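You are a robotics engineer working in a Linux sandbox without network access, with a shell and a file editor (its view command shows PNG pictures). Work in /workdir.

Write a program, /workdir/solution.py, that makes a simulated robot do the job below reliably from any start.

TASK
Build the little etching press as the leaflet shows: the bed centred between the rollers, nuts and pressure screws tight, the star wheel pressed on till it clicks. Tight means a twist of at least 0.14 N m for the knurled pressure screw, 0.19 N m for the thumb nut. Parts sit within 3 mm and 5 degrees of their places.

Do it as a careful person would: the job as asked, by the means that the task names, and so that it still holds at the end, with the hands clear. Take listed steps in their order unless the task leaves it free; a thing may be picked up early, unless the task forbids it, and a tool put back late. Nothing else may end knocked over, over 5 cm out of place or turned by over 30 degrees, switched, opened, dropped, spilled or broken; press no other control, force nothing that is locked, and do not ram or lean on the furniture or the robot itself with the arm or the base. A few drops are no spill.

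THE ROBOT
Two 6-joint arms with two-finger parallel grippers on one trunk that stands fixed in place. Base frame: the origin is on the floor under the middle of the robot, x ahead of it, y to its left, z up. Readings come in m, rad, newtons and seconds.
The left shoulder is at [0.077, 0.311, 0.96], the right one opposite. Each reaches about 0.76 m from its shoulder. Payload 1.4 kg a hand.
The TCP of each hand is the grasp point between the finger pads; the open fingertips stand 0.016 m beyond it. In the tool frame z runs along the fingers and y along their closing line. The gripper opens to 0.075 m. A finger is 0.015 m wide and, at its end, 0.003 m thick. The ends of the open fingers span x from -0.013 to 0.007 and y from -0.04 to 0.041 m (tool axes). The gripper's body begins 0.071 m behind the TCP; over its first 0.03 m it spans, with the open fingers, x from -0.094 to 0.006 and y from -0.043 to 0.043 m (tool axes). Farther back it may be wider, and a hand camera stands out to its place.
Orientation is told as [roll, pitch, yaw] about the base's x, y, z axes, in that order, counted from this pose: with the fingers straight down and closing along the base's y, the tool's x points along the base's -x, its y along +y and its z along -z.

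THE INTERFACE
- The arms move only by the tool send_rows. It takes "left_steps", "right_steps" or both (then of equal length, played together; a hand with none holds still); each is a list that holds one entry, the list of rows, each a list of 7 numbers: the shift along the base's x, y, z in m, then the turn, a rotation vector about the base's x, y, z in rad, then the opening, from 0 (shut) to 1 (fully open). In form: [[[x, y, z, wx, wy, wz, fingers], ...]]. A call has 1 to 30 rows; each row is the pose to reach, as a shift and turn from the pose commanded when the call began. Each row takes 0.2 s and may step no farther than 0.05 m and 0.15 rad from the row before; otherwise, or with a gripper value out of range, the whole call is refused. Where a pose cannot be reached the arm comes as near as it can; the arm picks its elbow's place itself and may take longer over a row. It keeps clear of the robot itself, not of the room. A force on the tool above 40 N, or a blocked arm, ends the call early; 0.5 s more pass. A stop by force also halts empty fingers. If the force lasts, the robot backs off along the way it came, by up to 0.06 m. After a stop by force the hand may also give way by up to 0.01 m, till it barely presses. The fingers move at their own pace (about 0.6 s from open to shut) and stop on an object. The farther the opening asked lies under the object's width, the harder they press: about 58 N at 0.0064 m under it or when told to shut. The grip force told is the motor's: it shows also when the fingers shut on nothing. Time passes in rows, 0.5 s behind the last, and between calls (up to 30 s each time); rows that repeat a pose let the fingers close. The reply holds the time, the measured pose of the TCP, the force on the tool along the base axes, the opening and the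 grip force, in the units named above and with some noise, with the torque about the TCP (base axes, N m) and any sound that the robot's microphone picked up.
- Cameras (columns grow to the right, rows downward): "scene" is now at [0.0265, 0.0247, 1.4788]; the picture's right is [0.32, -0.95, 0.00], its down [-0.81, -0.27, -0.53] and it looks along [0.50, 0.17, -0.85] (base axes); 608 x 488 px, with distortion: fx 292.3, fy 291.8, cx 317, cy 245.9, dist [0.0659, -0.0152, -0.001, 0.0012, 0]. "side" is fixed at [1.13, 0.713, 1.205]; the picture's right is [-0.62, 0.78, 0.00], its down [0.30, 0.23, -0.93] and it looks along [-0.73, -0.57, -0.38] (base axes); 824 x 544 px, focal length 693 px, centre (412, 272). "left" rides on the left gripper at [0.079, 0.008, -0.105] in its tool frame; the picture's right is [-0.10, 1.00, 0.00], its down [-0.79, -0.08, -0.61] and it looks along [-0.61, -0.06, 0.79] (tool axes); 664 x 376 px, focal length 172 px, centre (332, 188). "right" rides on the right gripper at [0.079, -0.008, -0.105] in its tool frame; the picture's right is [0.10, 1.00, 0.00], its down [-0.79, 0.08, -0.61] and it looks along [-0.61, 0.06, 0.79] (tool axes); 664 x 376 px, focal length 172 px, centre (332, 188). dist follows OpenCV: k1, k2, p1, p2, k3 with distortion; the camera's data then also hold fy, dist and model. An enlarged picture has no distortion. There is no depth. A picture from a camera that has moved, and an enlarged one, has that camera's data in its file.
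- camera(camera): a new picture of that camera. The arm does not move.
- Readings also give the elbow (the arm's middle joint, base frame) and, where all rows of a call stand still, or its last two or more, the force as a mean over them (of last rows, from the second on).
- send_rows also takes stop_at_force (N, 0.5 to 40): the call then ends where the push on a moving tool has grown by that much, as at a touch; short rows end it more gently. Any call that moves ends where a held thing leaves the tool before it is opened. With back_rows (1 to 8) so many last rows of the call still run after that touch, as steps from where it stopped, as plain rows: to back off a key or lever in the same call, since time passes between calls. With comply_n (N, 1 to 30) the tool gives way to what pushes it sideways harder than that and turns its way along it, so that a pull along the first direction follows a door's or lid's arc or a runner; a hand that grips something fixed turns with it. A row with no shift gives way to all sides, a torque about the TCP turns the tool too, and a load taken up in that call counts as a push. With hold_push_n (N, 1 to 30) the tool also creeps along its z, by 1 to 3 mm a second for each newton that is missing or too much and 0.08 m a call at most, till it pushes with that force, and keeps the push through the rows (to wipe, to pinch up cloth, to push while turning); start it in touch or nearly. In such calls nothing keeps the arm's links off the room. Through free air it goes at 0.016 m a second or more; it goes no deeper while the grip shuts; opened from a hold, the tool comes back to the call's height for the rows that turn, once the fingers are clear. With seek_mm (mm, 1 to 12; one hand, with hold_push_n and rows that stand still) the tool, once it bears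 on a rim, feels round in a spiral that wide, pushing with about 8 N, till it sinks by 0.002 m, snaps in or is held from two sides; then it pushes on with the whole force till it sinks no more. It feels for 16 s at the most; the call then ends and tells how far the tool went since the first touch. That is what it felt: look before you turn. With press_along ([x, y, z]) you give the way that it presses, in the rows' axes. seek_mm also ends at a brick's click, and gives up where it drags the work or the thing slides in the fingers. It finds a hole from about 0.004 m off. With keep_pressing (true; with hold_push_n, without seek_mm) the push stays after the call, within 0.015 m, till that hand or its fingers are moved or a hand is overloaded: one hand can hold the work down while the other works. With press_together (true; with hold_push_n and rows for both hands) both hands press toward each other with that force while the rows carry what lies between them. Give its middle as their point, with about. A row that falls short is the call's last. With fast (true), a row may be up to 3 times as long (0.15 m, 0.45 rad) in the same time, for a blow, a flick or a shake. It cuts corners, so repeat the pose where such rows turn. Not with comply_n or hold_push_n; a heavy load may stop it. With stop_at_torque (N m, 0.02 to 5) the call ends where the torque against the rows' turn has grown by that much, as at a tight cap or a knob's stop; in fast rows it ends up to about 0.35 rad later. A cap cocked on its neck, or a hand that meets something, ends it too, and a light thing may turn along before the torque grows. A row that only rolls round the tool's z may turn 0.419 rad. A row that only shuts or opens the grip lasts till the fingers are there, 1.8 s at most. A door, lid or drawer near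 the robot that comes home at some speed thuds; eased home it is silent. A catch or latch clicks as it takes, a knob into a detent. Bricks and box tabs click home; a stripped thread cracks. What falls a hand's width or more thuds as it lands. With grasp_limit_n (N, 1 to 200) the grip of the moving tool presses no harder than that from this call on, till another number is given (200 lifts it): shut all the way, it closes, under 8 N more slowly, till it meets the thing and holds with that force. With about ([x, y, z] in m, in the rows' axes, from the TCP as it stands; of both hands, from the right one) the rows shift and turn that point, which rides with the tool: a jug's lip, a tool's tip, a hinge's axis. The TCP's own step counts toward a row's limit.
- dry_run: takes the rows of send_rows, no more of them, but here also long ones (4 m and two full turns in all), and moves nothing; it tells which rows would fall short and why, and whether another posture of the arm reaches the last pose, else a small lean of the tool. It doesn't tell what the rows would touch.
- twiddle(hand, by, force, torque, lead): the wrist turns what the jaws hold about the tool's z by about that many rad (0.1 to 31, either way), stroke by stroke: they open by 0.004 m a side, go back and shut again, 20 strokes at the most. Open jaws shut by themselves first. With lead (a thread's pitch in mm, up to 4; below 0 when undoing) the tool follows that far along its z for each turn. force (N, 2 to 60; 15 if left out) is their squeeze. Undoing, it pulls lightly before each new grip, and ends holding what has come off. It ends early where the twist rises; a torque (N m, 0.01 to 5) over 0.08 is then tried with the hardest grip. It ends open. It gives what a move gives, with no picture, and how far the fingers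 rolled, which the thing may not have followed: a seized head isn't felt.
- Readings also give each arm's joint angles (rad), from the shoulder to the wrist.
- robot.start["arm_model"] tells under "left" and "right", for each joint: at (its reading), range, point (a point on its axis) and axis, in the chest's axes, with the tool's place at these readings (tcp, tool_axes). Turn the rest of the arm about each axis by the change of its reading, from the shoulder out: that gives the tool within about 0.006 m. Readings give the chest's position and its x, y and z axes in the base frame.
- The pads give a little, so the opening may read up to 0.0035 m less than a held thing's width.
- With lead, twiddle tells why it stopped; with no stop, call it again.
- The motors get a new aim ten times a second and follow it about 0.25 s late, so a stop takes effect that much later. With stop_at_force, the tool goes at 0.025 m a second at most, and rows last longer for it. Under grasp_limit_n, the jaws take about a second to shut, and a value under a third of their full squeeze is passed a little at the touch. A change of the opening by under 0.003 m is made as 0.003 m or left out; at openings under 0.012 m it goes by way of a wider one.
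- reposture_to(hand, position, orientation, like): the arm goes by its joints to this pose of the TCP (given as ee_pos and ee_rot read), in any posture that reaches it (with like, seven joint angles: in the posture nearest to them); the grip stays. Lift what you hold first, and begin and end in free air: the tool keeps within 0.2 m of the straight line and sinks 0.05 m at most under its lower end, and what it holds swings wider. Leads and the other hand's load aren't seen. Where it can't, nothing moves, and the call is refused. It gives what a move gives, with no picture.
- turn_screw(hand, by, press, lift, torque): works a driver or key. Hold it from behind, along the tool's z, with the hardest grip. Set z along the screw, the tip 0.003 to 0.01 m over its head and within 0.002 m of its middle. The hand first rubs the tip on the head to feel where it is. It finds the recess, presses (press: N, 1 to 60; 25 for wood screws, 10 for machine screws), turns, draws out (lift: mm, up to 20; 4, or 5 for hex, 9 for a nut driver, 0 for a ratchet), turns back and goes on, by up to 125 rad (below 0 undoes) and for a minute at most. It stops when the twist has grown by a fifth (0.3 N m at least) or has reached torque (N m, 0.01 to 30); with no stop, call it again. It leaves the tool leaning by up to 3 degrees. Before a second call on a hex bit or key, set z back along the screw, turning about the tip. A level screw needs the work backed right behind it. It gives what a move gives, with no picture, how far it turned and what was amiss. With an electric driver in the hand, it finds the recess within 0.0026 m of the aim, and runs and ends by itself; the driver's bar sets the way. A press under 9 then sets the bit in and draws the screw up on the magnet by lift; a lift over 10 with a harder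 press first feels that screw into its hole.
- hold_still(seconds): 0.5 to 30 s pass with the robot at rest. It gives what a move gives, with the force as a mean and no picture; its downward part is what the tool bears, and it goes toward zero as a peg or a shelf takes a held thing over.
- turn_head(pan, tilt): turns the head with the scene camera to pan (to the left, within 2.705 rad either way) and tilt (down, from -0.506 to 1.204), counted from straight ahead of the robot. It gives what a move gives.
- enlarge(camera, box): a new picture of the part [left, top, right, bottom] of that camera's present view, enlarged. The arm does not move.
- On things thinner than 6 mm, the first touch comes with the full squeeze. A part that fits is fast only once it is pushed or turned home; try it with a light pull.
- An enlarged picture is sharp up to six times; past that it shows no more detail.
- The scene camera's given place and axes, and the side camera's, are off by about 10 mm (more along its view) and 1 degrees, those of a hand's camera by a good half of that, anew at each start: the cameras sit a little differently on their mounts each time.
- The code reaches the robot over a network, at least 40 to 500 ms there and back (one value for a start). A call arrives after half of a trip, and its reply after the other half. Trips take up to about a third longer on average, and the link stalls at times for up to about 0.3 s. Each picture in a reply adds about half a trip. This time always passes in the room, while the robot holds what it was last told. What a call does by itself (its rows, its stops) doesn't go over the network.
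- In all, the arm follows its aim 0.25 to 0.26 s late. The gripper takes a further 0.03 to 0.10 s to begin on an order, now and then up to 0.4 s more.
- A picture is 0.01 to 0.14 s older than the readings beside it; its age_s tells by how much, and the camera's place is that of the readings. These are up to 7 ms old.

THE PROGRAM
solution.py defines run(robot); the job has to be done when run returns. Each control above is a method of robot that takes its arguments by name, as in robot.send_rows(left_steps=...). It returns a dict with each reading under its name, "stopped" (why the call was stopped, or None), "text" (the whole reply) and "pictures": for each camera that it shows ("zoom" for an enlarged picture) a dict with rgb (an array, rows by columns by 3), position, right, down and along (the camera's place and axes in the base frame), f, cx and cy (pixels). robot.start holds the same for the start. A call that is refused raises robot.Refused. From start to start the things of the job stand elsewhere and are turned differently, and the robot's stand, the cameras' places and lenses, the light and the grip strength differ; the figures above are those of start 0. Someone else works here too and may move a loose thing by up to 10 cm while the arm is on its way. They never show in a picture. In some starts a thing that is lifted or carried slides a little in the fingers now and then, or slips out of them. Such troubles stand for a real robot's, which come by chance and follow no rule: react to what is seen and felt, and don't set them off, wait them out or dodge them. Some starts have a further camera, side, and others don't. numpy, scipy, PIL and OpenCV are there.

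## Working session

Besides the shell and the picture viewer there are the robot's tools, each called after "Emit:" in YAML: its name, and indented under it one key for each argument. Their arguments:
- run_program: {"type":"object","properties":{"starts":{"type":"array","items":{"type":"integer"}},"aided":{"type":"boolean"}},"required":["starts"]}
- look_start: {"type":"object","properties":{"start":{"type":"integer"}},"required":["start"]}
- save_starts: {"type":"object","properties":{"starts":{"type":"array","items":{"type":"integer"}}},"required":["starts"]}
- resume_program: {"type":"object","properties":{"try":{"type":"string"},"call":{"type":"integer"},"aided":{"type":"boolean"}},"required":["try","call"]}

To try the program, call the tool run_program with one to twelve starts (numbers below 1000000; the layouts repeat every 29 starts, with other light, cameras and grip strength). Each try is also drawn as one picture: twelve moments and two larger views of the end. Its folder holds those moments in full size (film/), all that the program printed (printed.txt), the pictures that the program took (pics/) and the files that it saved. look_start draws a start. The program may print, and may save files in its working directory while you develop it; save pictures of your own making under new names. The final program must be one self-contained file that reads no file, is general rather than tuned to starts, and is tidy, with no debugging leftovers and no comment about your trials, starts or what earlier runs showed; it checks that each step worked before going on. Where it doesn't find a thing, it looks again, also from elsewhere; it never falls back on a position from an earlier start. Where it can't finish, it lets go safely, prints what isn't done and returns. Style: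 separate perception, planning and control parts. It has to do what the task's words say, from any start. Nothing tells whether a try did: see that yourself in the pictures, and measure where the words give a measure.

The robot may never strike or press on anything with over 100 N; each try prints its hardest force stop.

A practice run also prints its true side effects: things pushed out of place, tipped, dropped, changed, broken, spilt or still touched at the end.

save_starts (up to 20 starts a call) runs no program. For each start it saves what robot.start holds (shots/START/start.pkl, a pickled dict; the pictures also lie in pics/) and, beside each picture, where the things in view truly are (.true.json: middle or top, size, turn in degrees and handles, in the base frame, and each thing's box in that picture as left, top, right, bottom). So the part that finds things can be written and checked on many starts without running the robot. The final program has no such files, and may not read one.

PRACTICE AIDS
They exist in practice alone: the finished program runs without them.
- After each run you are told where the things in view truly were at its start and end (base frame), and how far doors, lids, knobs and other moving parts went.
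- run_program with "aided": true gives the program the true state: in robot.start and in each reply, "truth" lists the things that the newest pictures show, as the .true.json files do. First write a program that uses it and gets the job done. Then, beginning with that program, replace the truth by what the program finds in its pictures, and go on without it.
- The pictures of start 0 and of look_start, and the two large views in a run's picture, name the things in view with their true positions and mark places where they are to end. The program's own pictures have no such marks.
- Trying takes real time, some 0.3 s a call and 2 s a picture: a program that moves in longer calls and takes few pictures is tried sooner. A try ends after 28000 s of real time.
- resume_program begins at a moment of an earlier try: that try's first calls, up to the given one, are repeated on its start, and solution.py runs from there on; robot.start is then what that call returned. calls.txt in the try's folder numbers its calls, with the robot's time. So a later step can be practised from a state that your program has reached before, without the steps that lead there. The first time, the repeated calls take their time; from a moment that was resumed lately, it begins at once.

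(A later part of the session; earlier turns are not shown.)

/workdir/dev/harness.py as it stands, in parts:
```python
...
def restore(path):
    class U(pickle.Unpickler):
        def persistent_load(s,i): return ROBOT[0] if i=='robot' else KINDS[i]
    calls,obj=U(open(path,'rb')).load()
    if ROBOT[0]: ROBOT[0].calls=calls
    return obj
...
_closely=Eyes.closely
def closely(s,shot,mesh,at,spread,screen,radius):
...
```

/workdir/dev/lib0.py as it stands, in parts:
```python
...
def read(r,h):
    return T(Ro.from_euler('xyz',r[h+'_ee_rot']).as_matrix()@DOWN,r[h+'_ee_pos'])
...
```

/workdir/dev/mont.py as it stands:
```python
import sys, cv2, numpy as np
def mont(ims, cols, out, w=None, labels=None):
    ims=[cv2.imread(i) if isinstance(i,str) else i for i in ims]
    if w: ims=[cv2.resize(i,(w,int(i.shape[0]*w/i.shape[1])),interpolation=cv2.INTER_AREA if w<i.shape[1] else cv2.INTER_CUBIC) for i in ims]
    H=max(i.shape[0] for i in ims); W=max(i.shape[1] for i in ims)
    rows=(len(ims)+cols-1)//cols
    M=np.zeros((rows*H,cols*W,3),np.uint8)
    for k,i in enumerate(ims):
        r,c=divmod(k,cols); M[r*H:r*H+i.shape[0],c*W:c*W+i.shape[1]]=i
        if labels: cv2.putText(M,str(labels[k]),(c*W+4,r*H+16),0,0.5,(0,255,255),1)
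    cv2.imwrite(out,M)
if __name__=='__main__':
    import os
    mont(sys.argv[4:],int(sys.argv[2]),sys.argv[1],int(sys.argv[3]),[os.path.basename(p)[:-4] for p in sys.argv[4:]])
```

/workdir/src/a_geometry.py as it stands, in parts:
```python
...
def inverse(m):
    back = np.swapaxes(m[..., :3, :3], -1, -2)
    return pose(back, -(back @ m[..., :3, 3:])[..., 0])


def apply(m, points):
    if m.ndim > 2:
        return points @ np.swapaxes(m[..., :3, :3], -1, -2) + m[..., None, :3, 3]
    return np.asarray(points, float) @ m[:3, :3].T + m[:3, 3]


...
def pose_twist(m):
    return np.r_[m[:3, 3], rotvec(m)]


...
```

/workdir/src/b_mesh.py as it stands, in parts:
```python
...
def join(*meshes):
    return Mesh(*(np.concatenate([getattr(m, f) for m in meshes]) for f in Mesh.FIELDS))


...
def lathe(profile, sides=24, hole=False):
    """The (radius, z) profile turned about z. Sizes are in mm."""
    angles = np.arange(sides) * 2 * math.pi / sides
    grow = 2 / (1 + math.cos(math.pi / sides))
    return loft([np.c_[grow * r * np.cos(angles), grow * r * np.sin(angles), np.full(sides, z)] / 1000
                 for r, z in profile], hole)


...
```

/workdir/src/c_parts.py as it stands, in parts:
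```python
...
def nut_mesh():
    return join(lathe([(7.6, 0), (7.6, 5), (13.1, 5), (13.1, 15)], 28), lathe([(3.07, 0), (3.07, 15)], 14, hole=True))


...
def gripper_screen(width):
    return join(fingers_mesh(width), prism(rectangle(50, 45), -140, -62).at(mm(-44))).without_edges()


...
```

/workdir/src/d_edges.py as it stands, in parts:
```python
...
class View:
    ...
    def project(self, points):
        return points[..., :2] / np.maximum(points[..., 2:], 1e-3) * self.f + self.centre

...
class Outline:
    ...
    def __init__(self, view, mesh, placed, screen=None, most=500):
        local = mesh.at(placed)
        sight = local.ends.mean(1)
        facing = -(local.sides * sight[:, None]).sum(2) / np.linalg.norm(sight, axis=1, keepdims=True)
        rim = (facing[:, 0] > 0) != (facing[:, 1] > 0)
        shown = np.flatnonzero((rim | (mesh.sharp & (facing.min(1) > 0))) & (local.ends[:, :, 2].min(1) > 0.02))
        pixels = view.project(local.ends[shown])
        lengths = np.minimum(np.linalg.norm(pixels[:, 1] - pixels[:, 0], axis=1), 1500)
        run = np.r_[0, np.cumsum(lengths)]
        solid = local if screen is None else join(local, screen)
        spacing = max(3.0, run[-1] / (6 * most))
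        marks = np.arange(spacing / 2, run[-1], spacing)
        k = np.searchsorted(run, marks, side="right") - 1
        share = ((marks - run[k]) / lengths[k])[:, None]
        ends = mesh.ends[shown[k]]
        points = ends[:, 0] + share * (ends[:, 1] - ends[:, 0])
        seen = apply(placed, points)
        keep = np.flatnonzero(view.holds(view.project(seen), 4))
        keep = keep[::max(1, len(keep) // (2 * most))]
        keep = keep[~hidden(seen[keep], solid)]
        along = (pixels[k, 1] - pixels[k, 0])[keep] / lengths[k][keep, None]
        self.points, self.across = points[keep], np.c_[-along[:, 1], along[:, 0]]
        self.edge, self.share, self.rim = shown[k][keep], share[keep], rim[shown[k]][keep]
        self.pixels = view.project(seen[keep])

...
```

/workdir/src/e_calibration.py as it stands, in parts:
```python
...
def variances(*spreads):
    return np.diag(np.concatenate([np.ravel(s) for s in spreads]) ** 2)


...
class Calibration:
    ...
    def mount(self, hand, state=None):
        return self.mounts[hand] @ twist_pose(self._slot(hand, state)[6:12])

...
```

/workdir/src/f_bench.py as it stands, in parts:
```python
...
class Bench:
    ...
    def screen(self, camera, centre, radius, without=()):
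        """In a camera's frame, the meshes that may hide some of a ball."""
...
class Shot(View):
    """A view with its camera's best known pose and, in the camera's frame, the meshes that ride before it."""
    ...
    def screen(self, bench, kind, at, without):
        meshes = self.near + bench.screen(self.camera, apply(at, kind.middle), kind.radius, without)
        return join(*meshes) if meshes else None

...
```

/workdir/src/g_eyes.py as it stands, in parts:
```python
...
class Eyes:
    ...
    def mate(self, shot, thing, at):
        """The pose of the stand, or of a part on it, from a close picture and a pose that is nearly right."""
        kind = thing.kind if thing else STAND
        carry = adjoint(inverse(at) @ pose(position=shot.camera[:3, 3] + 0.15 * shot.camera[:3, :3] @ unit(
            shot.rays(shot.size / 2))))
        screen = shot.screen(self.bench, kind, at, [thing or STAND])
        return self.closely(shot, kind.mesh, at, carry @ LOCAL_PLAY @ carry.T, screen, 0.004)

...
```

```bash
cd /workdir/src; cat l_worker.py m_threads.py; cat ../dev/core.py ../dev/p4.py ../dev/layouts.py
```

```text
# ======================================================================================
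# Control: taking parts and seating them
# ======================================================================================
class Mishap(Exception):
    """A move that did not work out."""


WEIGHTS = {DRIVE_ROLLER: 2.6, PRESSURE_ROLLER: 2.6, BED: 1.5}


class Worker:
    """The robot's two arms and its eyes at the bench."""

    def __init__(self, robot):
        self.calibration = Calibration(robot.start)
        self.bench = Bench(self.calibration)
        self.eyes = Eyes(robot, self.calibration, self.bench)
        self.arms = {hand: Arm(robot, hand, self.calibration) for hand in HANDS}

    @property
    def chains(self):
        return {hand: arm.chain for hand, arm in self.arms.items()}

    def move(self, arm, goal, opening=None, spare=0.0):
        """Goes to a posture, over the things on the table."""
        balls = hand_balls(arm.hand, max(arm.width, opening or 0))
        if arm.held:
            balls = np.concatenate([balls, solid_balls(placed_solids(arm.held.kind, arm.grip))])
        path = self.bench.room().route(arm.chain, arm.q, goal, balls + [0, 0, 0, spare])
        if not arm.glide(path, opening=opening):
            raise Mishap(f"the {arm.hand} arm was stopped on its way")

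    def park(self, arm):
        if np.abs(arm.q - parked(arm.chain)).max() > 0.15:
            self.move(arm, parked(arm.chain))

    def travel(self, arm, goal, opening=None, spare=0.0):
        """Moves one arm to the work once the other is out of the way."""
        for other in self.arms.values():
            if other is not arm:
                self.park(other)
        self.move(arm, goal, opening, spare)

    def prepare(self):
        """Finds the stand, learns the errors of arms and cameras from views of it, and finds the parts."""
        bench, eyes = self.bench, self.eyes
        for arm in self.arms.values():
            arm.glide(densified(arm.chain, [arm.q, parked(arm.chain)], 0.01))
        eyes.turn_head(0.1, 1.0)
        if not eyes.find_stand():
            raise Mishap("the stand is not in sight")
        for arm in self.arms.values():
            views = viewpoints(arm.chain, self.calibration.mount(arm.hand), bench.room(),
                               apply(bench.stand, STAND.middle), (0.27, 0.33), bench.table + 0.21)
            for q, opening in zip(varied(views, arm.q, 6), (0.075, 0.055, 0.035, 0.02, 0.045, 0.075)):
                self.travel(arm, q, opening, 0.015)
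                eyes.track_fingers(arm)
                eyes.track_stand(eyes.shot_of(arm, STAND, bench.stand, 0.02))
            self.park(arm)
        self.calibration.pin_stand()
        self.look_round()

    def look_round(self):
        """With the arms out of sight, brings the bench up to date from the head."""
        eyes = self.eyes
        for arm in self.arms.values():
            self.park(arm)
        if eyes.track_stand(eyes.shot_of(None, STAND, self.bench.stand, 0.02)) is None and not eyes.find_stand():
            raise Mishap("the stand is not in sight")
        shots = eyes.overview()
        eyes.drop_moved(shots)
        eyes.add_missing(None, shots)
        eyes.add_carriers()
        self.bench.note_ground()

    def take(self, transfer):
        """Picks up a loose part; returns the arm that holds it."""
        arm, thing, grasp, kind = self.arms[transfer.hand], transfer.thing, transfer.grasp, transfer.thing.kind
        self.travel(arm, arm.chain.joints(moved(thing.at @ grasp, PICK_HOVER * EZ)), transfer.opening)
        slack = slackness((1, 1, 1), (2, 2, 2))
        for height in (0.022, 0.0, 0.0):
            if not self.eyes.relocate(arm, thing):
                self.bench.things.remove(thing)
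                raise Mishap(f"the {kind.name} is not where it was")
            goal = moved(thing.at @ grasp, height * EZ)
            if apart(goal, arm.tool)[0] > 0.004:
                arm.straight(goal, 0.01)
            arm.settle(goal, PINCH, slack, 3 if height == 0 else 0)
            log('take',height,(pose_twist(inverse(goal)@arm.tool)*1000).round(1),arm.force)
        arm.set_fingers(0.0)
        log('width',arm.width,arm.force)
        least, most = (0.008, 0.04) if transfer.makeshift else (kind.width - 0.005, kind.width + 0.003)
        if not least < arm.width < most:
            raise Mishap(f"the fingers missed the {kind.name}")
        arm.held, arm.grip, thing.carried = thing, inverse(arm.tool) @ thing.at, True
        arm.load = apply(arm.grip, kind.middle), WEIGHTS.get(kind, 0.0)
        goal = moved(arm.tool, PICK_HOVER * EZ)
        arm.straight(goal, 0.01)
        log('lifted',(pose_twist(inverse(goal)@arm.tool)*1000).round(1),arm.force,arm.moment,(arm.q-arm.chain.joints(goal))*1000)
        if not self.eyes.in_hand(arm, self.eyes.shot_of(arm, kind, arm.tool @ arm.grip)) and not transfer.makeshift:
            raise Mishap(f"the {kind.name} is not in the hand")
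        return arm

    def set_down(self, arm, spot):
        """Leaves the held part at a spot on the table."""
        kind = arm.held.kind
        grasps = kind.alike @ inverse(arm.grip)
        goal = spot @ grasps[middling(resting_ease(self.bench.room(), arm.chain, spot, grasps, arm.width + RELEASE_SPARE))]
        self.travel(arm, arm.chain.joints(moved(goal, PICK_HOVER * EZ)))
        arm.straight(moved(goal, 0.006 * EZ), 0.01)
        arm.straight(moved(goal, -0.004 * EZ), 0.004, free=False)
        log('down',(pose_twist(inverse(goal)@arm.tool)*1000).round(1),arm.force)
        thing = self.release(arm, PICK_HOVER * EZ)
        thing.at = spot
        if not self.eyes.relocate(arm, thing):
            self.bench.things.remove(thing)
            raise Mishap(f"the {kind.name} did not stay where it was put")

    def seen_stand(self, arm):
        stand = self.eyes.track_stand(self.eyes.shot_of(arm, STAND, self.bench.stand))
        if stand is None:
            raise Mishap("the stand is not where it was")
        return stand

    def sight(self, arm, seat, stand):
        """From one close picture the grip anew, and the stand's pose as it bears on the seat."""
        kind = seat.kind
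        around = apply(moved(stand @ seat.at, stand[:3, :3] @ seat.out * (seat.entry - 0.012)), kind.bounds * [1.3, 1.3, 0])
        shot = self.eyes.shot(arm, np.concatenate([around, apply(arm.tool @ arm.grip, kind.bounds)]))
        if not self.eyes.in_hand(arm, shot):
            raise Mishap(f"the {kind.name} is not in the hand")
        shot.near[1] = kind.mesh.without_edges().at(inverse(self.calibration.mount(arm.hand)) @ arm.grip)
        return self.local_stand(shot, seat, stand)

    def local_stand(self, shot, seat, stand):
        """The stand's pose as a close picture of what the seat lies on implies it."""
        fitted = [t for t in self.bench.things if t.fitted and t.kind is seat.mate]
        mate = min(fitted, key=lambda t: norm(t.at[:3, 3] - seat.at[:3, 3]), default=None)
        place = mate.at if mate else np.eye(4)
        seen = self.eyes.mate(shot, mate, stand @ place)
        return stand if seen is None else pose(stand[:3, :3], stand[:3, 3] + apply(seen @ inverse(place), seat.at[:3, 3])
                                               - apply(stand, seat.at[:3, 3])) if mate else seen

    def line_up(self, arm, seat, turn, stand):
        """Brings the held part to just before the seat's entry; returns the stand's pose as seen from there."""
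        for _ in range(4):
            stand = self.sight(arm, seat, stand)
            out = stand[:3, :3] @ seat.out
            goal = moved(stand @ seat.at @ turn @ inverse(arm.grip), (seat.entry + 0.004) * out)
            log('line',(pose_twist(inverse(moved(stand@seat.at,(seat.entry+.004)*out))@arm.tool@arm.grip@inverse(turn))*1000).round(1))
            before = arm.tool
            if apart(goal, arm.tool)[0] > 0.004:
                arm.straight(goal, 0.006)
            arm.settle(goal, arm.grip[:3, 3], slackness(*seat.slack, stand))
            log('  ->',(pose_twist(inverse(moved(stand@seat.at,(seat.entry+.004)*out))@arm.tool@arm.grip@inverse(turn))*1000).round(1))
            if apart(before, arm.tool)[0] < 0.003:
                break
        return stand

    def bring(self, arm, seat):
        """Carries the held part to the seat's hover; returns the turn that it will sit in."""
        grasps = seat.kind.alike @ inverse(arm.grip)
        eases = seating_ease(self.bench, arm.chain, seat, grasps)
        k = middling(eases)
        log('bring ease',float(eases[k]))
        stand = self.bench.stand
        goal = moved(stand @ seat.at @ grasps[k], stand[:3, :3] @ seat.out * seat.hover)
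        self.travel(arm, arm.chain.joints(goal))
        return seat.kind.alike[k]

    def lower(self, arm, seat, turn, stand):
        """Lowers the held part in stages; tells whether it got as far as the hand can take it."""
        home = stand @ seat.at @ turn @ inverse(arm.grip)
        heights = np.arange(0, seat.fall + 0.004, 0.002)
        gap, _ = self.bench.room().clearance(arm.chain, arm.chain.joints(moved(home, heights[:, None] * EZ)),
                                             hand_balls(arm.hand, arm.width + RELEASE_SPARE))
        last = heights[np.argmax(gap > 0.001)] if seat.fall else 0
        for height in list(np.arange(seat.entry - 0.012, last + 0.008, -0.03)) + [last + 0.003]:
            arm.straight(moved(home, height * EZ), 0.006, free=False)
            left = arm.tool[2, 3] - home[2, 3]
            log('lower',height,(pose_twist(inverse(stand@seat.at)@arm.tool@arm.grip@inverse(turn))*1000).round(1),arm.force)
            if left > min(height + 0.012, seat.entry - 0.004):
                return False
        for force in (0, 2, 4):
            if arm.tool[2, 3] - home[2, 3] > last + 0.001:
                arm.press(moved(home, last * EZ), arm.grip[:3, 3], -force * EZ)
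                log('press',force,(pose_twist(inverse(stand@seat.at)@arm.tool@arm.grip@inverse(turn))*1000).round(1),arm.force)
        return arm.tool[2, 3] - home[2, 3] < max(last, seat.fall) + 0.006

    def release(self, arm, way):
        """Opens the fingers a little and draws the hand back by a shift."""
        thing, arm.held, arm.load = arm.held, None, (np.zeros(3), 0.0)
        thing.at, thing.carried = arm.tool @ arm.grip, False
        arm.follow([arm.q], free=False, hold=0)
        arm.set_fingers(arm.width + RELEASE_SPARE + 0.001)
        arm.straight(moved(arm.tool, way), 0.012)
        return thing

    def set_in(self, arm, seat):
        turn = self.bring(arm, seat)
        stand = self.line_up(arm, seat, turn, self.seen_stand(arm))
        if not self.lower(arm, seat, turn, stand):
            raise Mishap("blocked")
        thing = self.release(arm, seat.hover * EZ)
        thing.at, thing.fitted = seat.at, True
        stand = self.seen_stand(arm)
        shot = self.eyes.shot_of(arm, seat.kind, stand @ seat.at)
        at = self.eyes.closely(shot, seat.kind.mesh, stand @ seat.at, variances([0.002] * 3, [0.02] * 3),
                               shot.screen(self.bench, seat.kind, stand @ seat.at, [thing]), 0.01)
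        log('seated', None if at is None else (pose_twist(inverse(stand @ seat.at) @ at) * 1000).round(1))
# ======================================================================================
# Control: nuts and screws. The wrist can't stand over them, so the whole hand swings about the thread.
# ======================================================================================
class Thread:
    """pitch and catch (how far over its seat the thread takes hold) in mm; tight in N m."""

    def __init__(self, pitch, catch, tight):
        self.pitch, self.catch, self.tight = pitch / 1000, catch / 1000, tight


THREADS = {NUT: Thread(1.0, 6.5, 0.19), SCREW: Thread(1.25, 14, 0.14)}
QUICK_STEP, SLOW_STEP = 0.28, 0.13
GRIP_FRICTION = 0.86


class Turner:
    """Runs down and tightens a nut or a screw that is on its thread, with the hand that swings best there."""

    def __init__(self, worker, thing, seat):
        self.worker, self.thing, self.seat, self.thread = worker, thing, seat, THREADS[thing.kind]
        self.at = worker.bench.stand @ thing.at
        self.stroke = max((Stroke(worker.bench, chain, thing, self.at, self.height, thing.kind.grasps)
                           for chain in worker.chains.values()), key=lambda stroke: stroke.worth)
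        if not self.stroke.worth:
            raise Mishap(f"no hand can turn the {thing.kind.name}")
        self.arm, self.opening = worker.arms[self.stroke.hand], thing.kind.width + TURN_SPARE + 0.002
        self.middle = (self.stroke.begin + self.stroke.end) / 2
        log('stroke', self.arm.hand, self.stroke.begin/DEG, self.stroke.end/DEG, math.acos(-self.stroke.grasp[2,2])/DEG)

    @property
    def height(self):
        return max(self.thing.at[2, 3] - self.seat.at[2, 3], 0)

    def look(self, stand=None):
        """Measures where the part is; given the stand's pose, also how far it is over its seat."""
        kind, eyes = self.thing.kind, self.worker.eyes
        shot = eyes.shot_of(self.arm, kind, moved(self.at, -0.004 * EZ), 0.012)
        seen = eyes.closely(shot, kind.mesh, self.at, variances([0.0015, 0.0015, 0.003], [0.01, 0.01, 0.001]),
                            shot.screen(self.worker.bench, kind, self.at, [self.thing]), 0.008)
        if seen is None or not eyes.coloured(shot, kind, seen):
            return False
        self.at = pose(self.at[:3, :3], seen[:3, 3])
        if stand is not None:
            home = self.worker.local_stand(shot, self.seat, stand) @ self.seat.at
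            self.thing.at = moved(self.seat.at, (self.at[2, 3] - home[2, 3]) * EZ)
            log('height', (apply(inverse(home), self.at[:3, 3]) * 1000).round(1))
        return True

    def inspect(self):
        """With the hand over the part, measures how far that still has to go."""
        arm = self.arm
        arm.set_fingers(self.opening)
        if apart(arm.tool, self.at)[0] < 0.06:
            arm.straight(moved(arm.tool, 0.022 * EZ), 0.012)
        self.worker.travel(arm, arm.chain.joints(moved(self.stroke.tools(self.at, self.middle), 0.022 * EZ)))
        stand = self.worker.seen_stand(arm)
        self.at = stand @ self.thing.at
        if not self.look(stand):
            self.worker.bench.things.remove(self.thing)
            raise Mishap(f"the {self.thing.kind.name} is not on its thread")

    def turn(self, begin, end, step, clutch):
        """Swings the open hand back, grips so that it slips at the clutch's twist, and turns.

        Returns the twist felt at the end, or None if the fingers lost the part."""
        arm, width = self.arm, self.thing.kind.width
        now = self.middle + wrap(heading(arm.tool) - self.middle)
        back = arm.chain.joints(self.stroke.tools(self.at, swing(now, begin, step)))
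        arm.follow([arm.q, arm.q, *back], self.opening, fast=True)
        log('  back', ((apply(arm.tool, PINCH) - apply(self.stroke.tools(self.at, begin), PINCH)) * 1000).round(1))
        arm.settle(self.stroke.tools(self.at, begin), PINCH, slackness((3, 3, 2.5), (4, 4, 15)), 2)
        forth = arm.chain.joints(self.stroke.tools(self.at, swing(begin, end, step)))
        ran = arm.follow([arm.q, arm.q, *forth], 0.0, free=False, fast=True,
                         grasp_limit_n=clutch / (GRIP_FRICTION * width / 2))
        log('  forth', ((apply(arm.tool, PINCH) - apply(self.stroke.tools(self.at, end), PINCH)) * 1000).round(1), 'F', arm.force, 'M', arm.moment, 'w %.4f' % arm.width, arm.reply[arm.hand + '_grasp_force'], 'h %.1f' % (self.height * 1000))
        truth(self.worker, arm, self.seat, 'turn')
        return arm.moment[2] if ran and arm.width > width - 0.004 else None

    def run_down(self, count):
        """Makes quick strokes until the part resists; returns the twist that is felt in a free one."""
        stroke, idle = self.stroke, []
        for _ in range(count):
            step = QUICK_STEP if self.height < self.thread.catch - 0.7 * self.thread.pitch else SLOW_STEP
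            twist = self.turn(stroke.begin, stroke.end, step, self.thread.tight + 0.08)
            if twist is None:
                return None
            if twist > np.median(idle or [0.08]) + 0.11:
                break
            idle.append(twist)
            drop = min(self.height, 0.9 * self.thread.pitch * (stroke.begin - stroke.end) / (2 * math.pi))
            self.at, self.thing.at = moved(self.at, -drop * EZ), moved(self.thing.at, -drop * EZ)
        return idle

    def tighten(self, idle):
        """Slow strokes with a rising grip; tells whether the twist got safely over the tight one."""
        half = min(0.4, (self.stroke.begin - self.stroke.end) / 2)
        wanted, clutch = self.thread.tight + max(0.11, idle + 0.04), self.thread.tight + 0.17
        for _ in range(4):
            twist = self.turn(self.middle + half, self.middle - half, SLOW_STEP, clutch)
            if twist is None or twist < idle + 0.08:
                return False
            if twist > wanted:
                return True
            clutch += 0.05
        return False

    def work(self):
        tight, idle = False, []
        per_stroke = self.thread.pitch * (self.stroke.begin - self.stroke.end) / (2 * math.pi)
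        for _ in range(10):
            self.inspect()
            if tight and self.height < 0.0022:
                self.thing.at = self.seat.at
                return
            self.arm.straight(self.stroke.tools(self.at, self.middle), 0.01)
            self.look()
            count = int(min(self.height + 0.002, 0.008) / per_stroke) + 1
            twists = self.run_down(count)
            idle += twists or []
            tight = twists is not None and len(twists) < count and self.tighten(np.median(idle or [0.08]))
        raise Mishap(f"the {self.thing.kind.name} does not get tight")
import glob as _g
for _f in ['_head']+sorted(__import__('os').path.basename(f)[:-3] for f in _g.glob('/workdir/src/[a-z]_*.py')):
    exec(compile(open(f'/workdir/src/{_f}.py').read(),f'/workdir/src/{_f}.py','exec'))
def draw(view,mesh,placed,screen=None,im=None,col=(0,255,255),scale=1):
    if im is None: im=cv2.resize(view.rgb[...,::-1],None,fx=scale,fy=scale,interpolation=cv2.INTER_CUBIC)
    scale=im.shape[1]/view.size[0]
    o=Outline(view,mesh,placed,screen,1500)
    for u,v in (o.pixels+.5)*scale-.5: cv2.circle(im,(int(u*16),int(v*16)),8,col,-1,cv2.LINE_AA,4)
    return im
from layouts import *;import time,sys
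class Cal0:
    def stand(s): return s.S
def bench_of(s):
    c=Cal0();b=Bench(c)
    for k,m in layout(s):
        if k is STAND: c.S=m
        else: b.things.append(Thing(k,m))
    b.note_ground();return b
CH={h:Chain(h) for h in HANDS}
if __name__=='__main__':
  for s in map(int,sys.argv[1:]):
    b=bench_of(s);line=[]
    for g in LEAFLET:
        seats=list(g);k=g[0].kind
        while seats and b.loose(k):
            t=direct_transfer(b,CH,seats)
            if not t:
                t0=time.time();t=staging_transfer(b,CH,seats)
                if t:
                    line.append(f'{k.name[-6:]} {t.hand[0]}{"*"*t.makeshift} {t.worth:.2f} ({t.spot[0,3]:.2f},{t.spot[1,3]:.2f}) {time.time()-t0:.0f}s');t.thing.at=t.spot;t=direct_transfer(b,CH,seats)
            if t: th,seat=t.thing,t.seat
            else: th,seat=b.loose(k)[0],seats[0];line.append('FAIL '+k.name)
            th.at,th.fitted=seat.at,True;seats.remove(seat)
    print(s,' | '.join(line),flush=True)
from core import *; import json,glob
KIND={'press stand':STAND,'long drive roller':DRIVE_ROLLER,'short pressure roller':PRESSURE_ROLLER,'press bed':BED,'bearing block':BLOCK,'bridge':BRIDGE,'knurled pressure screw':SCREW,'thumb nut':NUT,'star wheel':WHEEL,'roller cradle':CRADLE,'screw holder':HOLDER}
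def from_truth(T):
    out=[];cr=[t for t in T if t['name']=='roller cradle'];sc=[t for t in T if 'pressure screw' in t['name']]
    ro=[t for t in T if t['name'].endswith(' roller')]
    for t in T:
        k=KIND.get(t['name']);x,y,z=t['centre'];a=t['yaw']*DEG
        if k is None or k is HOLDER: continue
        if k is STAND: m=flat_pose(x,y,.74,a%math.pi-math.pi/2)
        elif k.axis==1:
            a=wrap(cr[0]['yaw']*DEG+math.pi/2,math.pi) if cr else 0;m=flat_pose(x,y,z,a)@shift(*-k.middle)
        elif k is SCREW: m=flat_pose(x,y,.742,0)
        else: m=flat_pose(x,y,.74,a+math.pi/2)
        out.append((k,m))
    if len(sc)==2:
        a,b=(np.array(t['centre']) for t in sc);out.append((HOLDER,flat_pose(*(a+b)[:2]/2,.74,math.atan2(*(a-b)[1::-1]))))
    return out
def layout(s):
    T=[]
    for f in sorted(glob.glob(f'/workdir/shots/{s%29}/pics/*.true.json')):
        T+=[t for t in json.load(open(f))['things'] if not any(u['name']==t['name'] and u['centre']==t['centre'] for u in T)]
    return from_truth(T)
```

```bash
cd /workdir/dev; cat ov.py; python ov.py 028 17 2 700 18 19 24 27; grep -E "height|close .* thumb|close .* stand" ../runs/028_start17/log.txt | head -30 | cut -c1-150
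```

```text
import sys,glob
from mont import mont
d=glob.glob(f'/workdir/runs/{int(sys.argv[1]):03d}_*start{sys.argv[2]}*')[0];I=[int(a) for a in sys.argv[5:]]
mont([f'{d}/ov/{i:04d}.jpg' for i in I],int(sys.argv[3]),'/workdir/dev/v/a.png',int(sys.argv[4]),I)
[ 434  574.0    6] close 2 right thumb nut 0.71 n261 f782 [2.0, 1.5, -0.2, 0.0, -4.4, 0.0]
[ 434  574.0    6] close 3 right stand 0.69 n141 f782 [0.4, 0.2, -0.1, 1.1, -1.8, -0.7]
[ 434  574.0    6] height [2.0, 1.5, 6.6]
[ 436  576.8    8] close 4 right thumb nut 0.78 n276 f877 [0.3, -0.3, 0.1, -1.7, -12.1, 0.0]
[ 509  728.8  232] close 6 right thumb nut 0.80 n194 f853 [2.0, 1.3, -0.6, -8.0, -13.3, 0.0]
[ 509  728.8  232] close 7 right stand 0.73 n151 f853 [-0.2, -0.0, -0.4, 0.5, 2.0, -0.7]
[ 509  728.8  232] height [2.0, 1.4, 1.1]
[ 511  731.1  233] close 8 right thumb nut 0.77 n308 f943 [0.8, 0.4, 0.5, -0.9, -6.0, 0.0]
[ 521  747.2  255] close 10 right thumb nut 0.77 n266 f751 [2.6, 1.6, 0.5, 17.6, -36.8, 0.0]
[ 521  747.2  255] close 11 right stand 0.72 n175 f751 [0.6, 0.2, 0.4, 2.1, -2.4, -1.5]
[ 521  747.2  255] height [2.5, 1.7, 1.3]
[ 523  749.9  257] close 12 right thumb nut 0.69 n274 f876 [2.3, 0.3, 0.2, 1.4, -18.1, 0.0]
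[ 568  836.8  462] close 14 right thumb nut 0.74 n274 f803 [1.9, 1.5, 0.9, 0.1, -17.5, 0.0]
[ 568  836.8  462] close 15 right stand 0.77 n174 f803 [-0.1, -0.0, -0.1, 0.7, -0.1, -2.2]
[ 568  836.8  462] height [2.1, 1.6, 1.0]
[ 570  839.3  464] close 16 right thumb nut 0.77 n308 f922 [0.9, -0.0, 0.5, -2.6, -4.4, 0.0]
[ 611  923.7  666] close 18 right thumb nut 0.73 n269 f789 [1.8, 1.6, 1.4, 1.5, -9.9, 0.1]
[ 611  923.7  666] close 19 right stand 0.75 n185 f789 [0.6, 0.3, 0.6, 0.9, -2.3, -2.0]
[ 611  923.7  666] height [1.7, 1.4, 1.0]
[ 626  944.5  682] close 23 right thumb nut 0.91 n284 f1026 [0.9, -0.1, 0.1, -1.2, -9.2, -9.7]
[ 629  948.2  689] close 25 right thumb nut 0.80 n300 f1034 [-2.2, -0.2, 0.1, -0.3, 3.2, -10.2]
[ 629  948.2  689] close 26 right stand 0.00 n0 f1034 None
[ 636  956.7  698] close 27 right thumb nut 0.81 n298 f1034 [-0.0, 0.0, -0.0, 0.0, 1.0, -4.4]
[ 636  956.7  698] close 28 right stand 0.00 n0 f1034 None
[ 674  992.0  766] close 30 right thumb nut 0.45 n257 f782 None
```

View /workdir/dev/v/a.png

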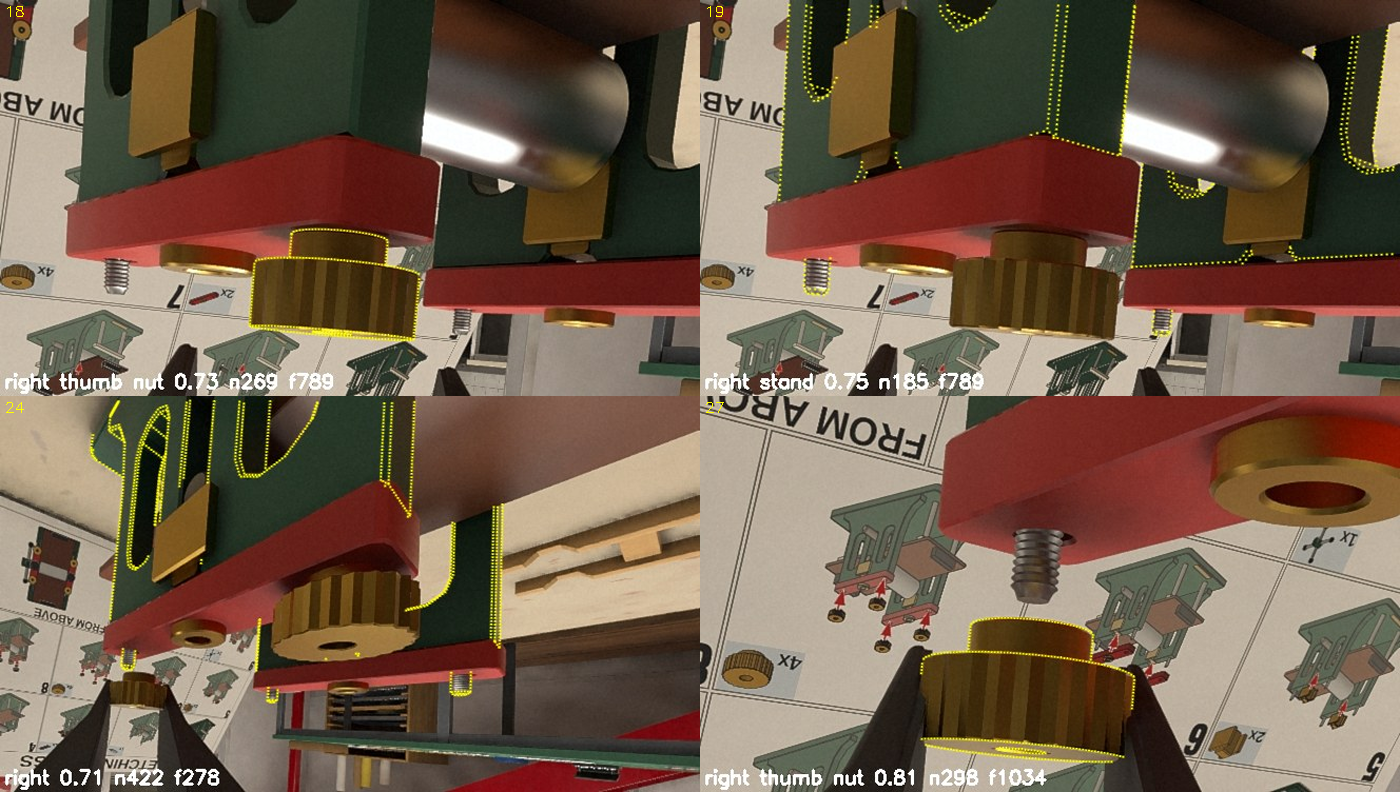

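```bash
cd /workdir && python - <<'E'
import re
p='src/d_edges.py';s=open(p).read()
s=s.replace("""        pixels = view.project(local.ends[shown])
        lengths""","""        pixels = view.project(local.ends[shown])
        inside = ((pixels.max(1) > 0) & (pixels.min(1) < view.size)).all(1)
        shown, pixels = shown[inside], pixels[inside]
        lengths""")
open(p,'w').write(s)
E
ls runs/028_start17/pics | sed -n '1,8p;$p'; ls runs/028_start17/pics | wc -l; cat dev/pfit.py | head -40; grep -n "enlarge" runs/028_start17/calls.txt | awk 'NR>0' | tail -12 | cut -c1-150
```

```text
479_zoom.json
479_zoom.png
483_zoom.json
483_zoom.png
484_zoom.json
484_zoom.png
486_zoom.json
486_zoom.png
734_zoom.png
154
from core import *
from scipy.sparse import lil_matrix
def pfit(fn,P,views,poses,fixed=(),iters=(3,3,2,2,1.5,1.5),screens=None,sig=2.0):
    P=dict(P);keys=[k for k in P if k not in fixed];P0=dict(P);poses=list(poses)
    for reach in iters:
        mesh=fn(P);pert=[fn({**P,k:P[k]+0.05}) for k in keys]
        n=len(keys);H=np.zeros((n+6*len(views),)*2);g=np.zeros(len(H));sc=[]
        for i,v in enumerate(views):
            scr=screens[i] if screens else None
            f=refine(v,mesh,poses[i],scr,(reach,),most=1200);poses[i]=f.placed;sc.append(round(f.score,2))
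            o=Outline(v,mesh,poses[i],scr,1200);off,cl=nearest_edges(v,o.pixels,o.across,reach)
            seen=apply(poses[i],o.points);sl=np.c_[o.across,-(o.across*seen[:,:2]).sum(1)/seen[:,2]];sl=(sl*v.f/seen[:,2:])@poses[i][:3,:3]
            J=[((m.ends[o.edge,0]+o.share*(m.ends[o.edge,1]-m.ends[o.edge,0])-o.points)*sl).sum(1)/0.05 for m in pert]
            J=np.c_[np.array(J).T,sl,np.cross(o.points,sl)];w=cl/(1+(off/(0.6*reach))**2)/4
            idx=np.r_[:n,n+6*i:n+6*i+6];H[np.ix_(idx,idx)]+=(J.T*w)@J;g[idx]+=(J.T*w)@off
        H[range(n),range(n)]+=1/sig**2;g[:n]+=np.array([P0[k]-P[k] for k in keys])/sig**2
        H[range(n,len(H)),range(n,len(H))]+=100
        d=np.linalg.solve(H,g);sd=np.sqrt(np.diag(np.linalg.inv(H)))
        for j,k in enumerate(keys): P[k]+=d[j]
        for i in range(len(views)): poses[i]=poses[i]@twist_pose(d[n+6*i:n+6*i+6])
    print(sc);print(', '.join(f"{k}={P[k]:.2f}"+(f"(~{sd[j]:.1f})" if sd[j]>.25 else '') for j,k in enumerate(keys)))
    return P,poses
649:649 968.0 s enlarge
651:651 969.7 s enlarge
653:653 971.3 s enlarge
655:655 973.0 s enlarge
657:657 975.6 s enlarge
659:659 977.3 s enlarge
661:661 978.9 s enlarge
663:663 980.6 s enlarge
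665:665 982.2 s enlarge
669:669 986.0 s enlarge
673:673 992.1 s enlarge
674:674 992.5 s enlarge
```

```bash
cd /workdir/dev && cat > n1.py <<'E'
from harness import *;import glob
from PIL import Image
class R: calls=0;t=0
ROBOT[0]=R();os.chdir('/tmp')
w=restore('/workdir/runs/028_start17/state_n1.pkl');b=w.bench;cal=w.calibration
def load(f):
    j=json.load(open(f));j=j.get('camera',j) if isinstance(j.get('camera'),dict) else j
    j['rgb']=np.array(Image.open(f[:-5]+'.png').convert('RGB'));return j
fs=[f for f in sorted(glob.glob('/workdir/runs/028_start17/pics/*_zoom.json')) if not f.endswith('true.json')]
print(json.load(open(fs[0])).keys())
seat=LEAFLET[5][3];thing=[t for t in b.things if t.kind is NUT and t.fitted][0]
def nut(R,r,h): return join(lathe([(r, 0), (r, 5), (R, 5), (R, h)], 28), lathe([(3.07, 0), (3.07, h)], 14, hole=True))
for f in fs:
    p=load(f);p.setdefault('f',p.get('fx'))
    if round(p['f']) not in (782,853,751,803,789): continue
    shot=Shot(p,'right',cal,[gripper_screen(.04).at(inverse(cal.mount('right')))])
    st=_closely(w.eyes,shot,STAND.mesh,b.stand,variances([.002]*3,[.006]*3),shot.screen(b,STAND,b.stand,[STAND]),.004) if 0 else w.eyes.mate(shot,None,b.stand)
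    if st is None: continue
    out=[]
    for d in ((13.1,7.6,15),(12.9,7.5,15),(12.9,7.5,14.8),(12.8,7.45,14.8)):
        at=w.eyes.closely(shot,nut(*d),st@seat.at,variances([.003]*3,[.01,.01,.001]),shot.screen(b,NUT,st@seat.at,[thing]),.008)
        out.append(None if at is None else (apply(inverse(st@seat.at),at[:3,3])*1000).round(1).tolist())
    br=[t for t in b.things if t.kind is BRIDGE and t.at[1,3]<0][0]
    at=w.eyes.mate(shot,br,st@br.at)
    print(f[-14:],round(p['f']),out,'bridge',None if at is None else (pose_twist(inverse(st@br.at)@at)*1000).round(1))
E
python n1.py
```

```text
dict_keys(['position', 'right', 'down', 'along', 'f', 'cx', 'cy', 'age_s'])
/484_zoom.json 782 [[2.1, 1.5, 6.8], [0.9, 0.6, 6.9], [0.4, 0.3, 7.1], [-0.2, -0.1, 7.2]] bridge [ 0.5 -0.3  0.6 -0.1 -3.   4.6]
/563_zoom.json 853 [[2.3, 1.7, 0.9], [1.3, 0.9, 1.0], [0.7, 0.5, 1.1], [0.2, 0.1, 1.2]] bridge [-0.4 -1.   0.8 -2.7 -5.2 10.9]
/576_zoom.json 751 [[2.2, 1.4, 0.9], [0.9, 0.6, 1.1], [0.6, 0.4, 1.2], [0.1, 0.0, 1.6]] bridge [-0.5  0.5  0.7 -0.6 -0.7  1.7]
/625_zoom.json 803 [[2.1, 1.5, 1.0], [6.6, 3.8, 0.4], [0.6, 0.4, 1.2], [-0.1, -0.0, 1.3]] bridge [-0.8  0.3  0.8 -0.7 -1.1  2.5]
/670_zoom.json 789 [[1.7, 1.4, 1.0], [0.3, 0.3, 1.1], [0.1, 0.1, 1.2], [-0.6, -0.4, 1.2]] bridge [-0.7  0.3  0.7 -1.  -1.1  2. ]
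/729_zoom.json 782 [None, None, None, None] bridge [-1.2  1.2  1.1 -0.5 -3.4 -3.8]
/734_zoom.json 782 [None, None, None, None] bridge [-1.7  0.2  1.2  8.6 -1.2 -5.7]
```

```bash
cd /workdir && python - <<'E'
p='src/c_parts.py';s=open(p).read()
s=s.replace("lathe([(7.6, 0), (7.6, 5), (13.1, 5), (13.1, 15)], 28), lathe([(3.07, 0), (3.07, 15)], 14, hole=True))",
"lathe([(7.47, 0), (7.47, 5), (12.85, 5), (12.85, 14.8)], 28),\n                lathe([(3.07, 0), (3.07, 14.8)], 14, hole=True))")
open(p,'w').write(s)
E
cd dev; (python p4.py $(seq 0 2 28) > /tmp/p4a.txt 2>&1 &) ; python p4.py $(seq 1 2 28) > /tmp/p4b.txt 2>&1; sleep 20; sort -n /tmp/p4a.txt /tmp/p4b.txt | cut -c1-220; ls ../start0/pics ../pics | head -20
```

```text
0 bridge l* 0.67 (0.52,0.42) 2s
1 
2 bridge l* 0.59 (0.58,0.32) 2s
3 
4 bridge l* 0.49 (0.32,0.16) 2s
5  block r* 0.23 (0.46,-0.02) 1s | FAIL bridge | mb nut r 1.05 (0.40,-0.12) 3s |  screw r 0.77 (0.40,-0.12) 3s
6 
7  block r 0.74 (0.32,-0.14) 1s
8 roller l 1.29 (0.54,0.28) 7s
9  block r 0.67 (0.40,-0.12) 1s | bridge l* 0.20 (0.64,0.32) 1s
10 bridge l* 0.63 (0.52,0.20) 2s
11 bridge l* 0.63 (0.58,0.26) 3s | bridge l* 0.37 (0.56,0.46) 1s
12 
13 bridge l* 0.46 (0.56,0.36) 1s | mb nut r 0.88 (0.38,-0.16) 2s |  screw r 0.81 (0.44,-0.10) 1s
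14 bridge l* 0.60 (0.56,0.16) 4s | bridge l* 0.40 (0.42,0.12) 2s
15  block l* 0.42 (0.50,0.20) 1s
16 bridge l* 0.55 (0.54,0.30) 2s
17 bridge l* 0.27 (0.42,0.18) 3s | bridge l* 0.22 (0.64,0.20) 1s
18 bridge l* 0.49 (0.64,0.30) 2s
19 bridge l* 0.60 (0.56,0.30) 2s | mb nut r 1.19 (0.38,-0.14) 3s
20 roller l 1.30 (0.42,0.56) 7s |  block r* 0.42 (0.30,-0.06) 2s | bridge l* 0.63 (0.46,0.42) 2s
21 FAIL bridge
22 FAIL bearing block
23  block r* 0.35 (0.48,0.00) 1s | bridge l* 0.51 (0.58,0.42) 2s
24 
25 bridge l* 0.45 (0.58,0.26) 2s | mb nut r 1.06 (0.38,-0.22) 2s
26  block r 0.65 (0.40,-0.24) 1s | mb nut r 1.08 (0.42,-0.22) 2s
27 
../pics:

../start0/pics:
000_left.json
000_left.png
000_right.json
000_right.png
000_scene.json
000_scene.png
000_side.json
000_side.png
```

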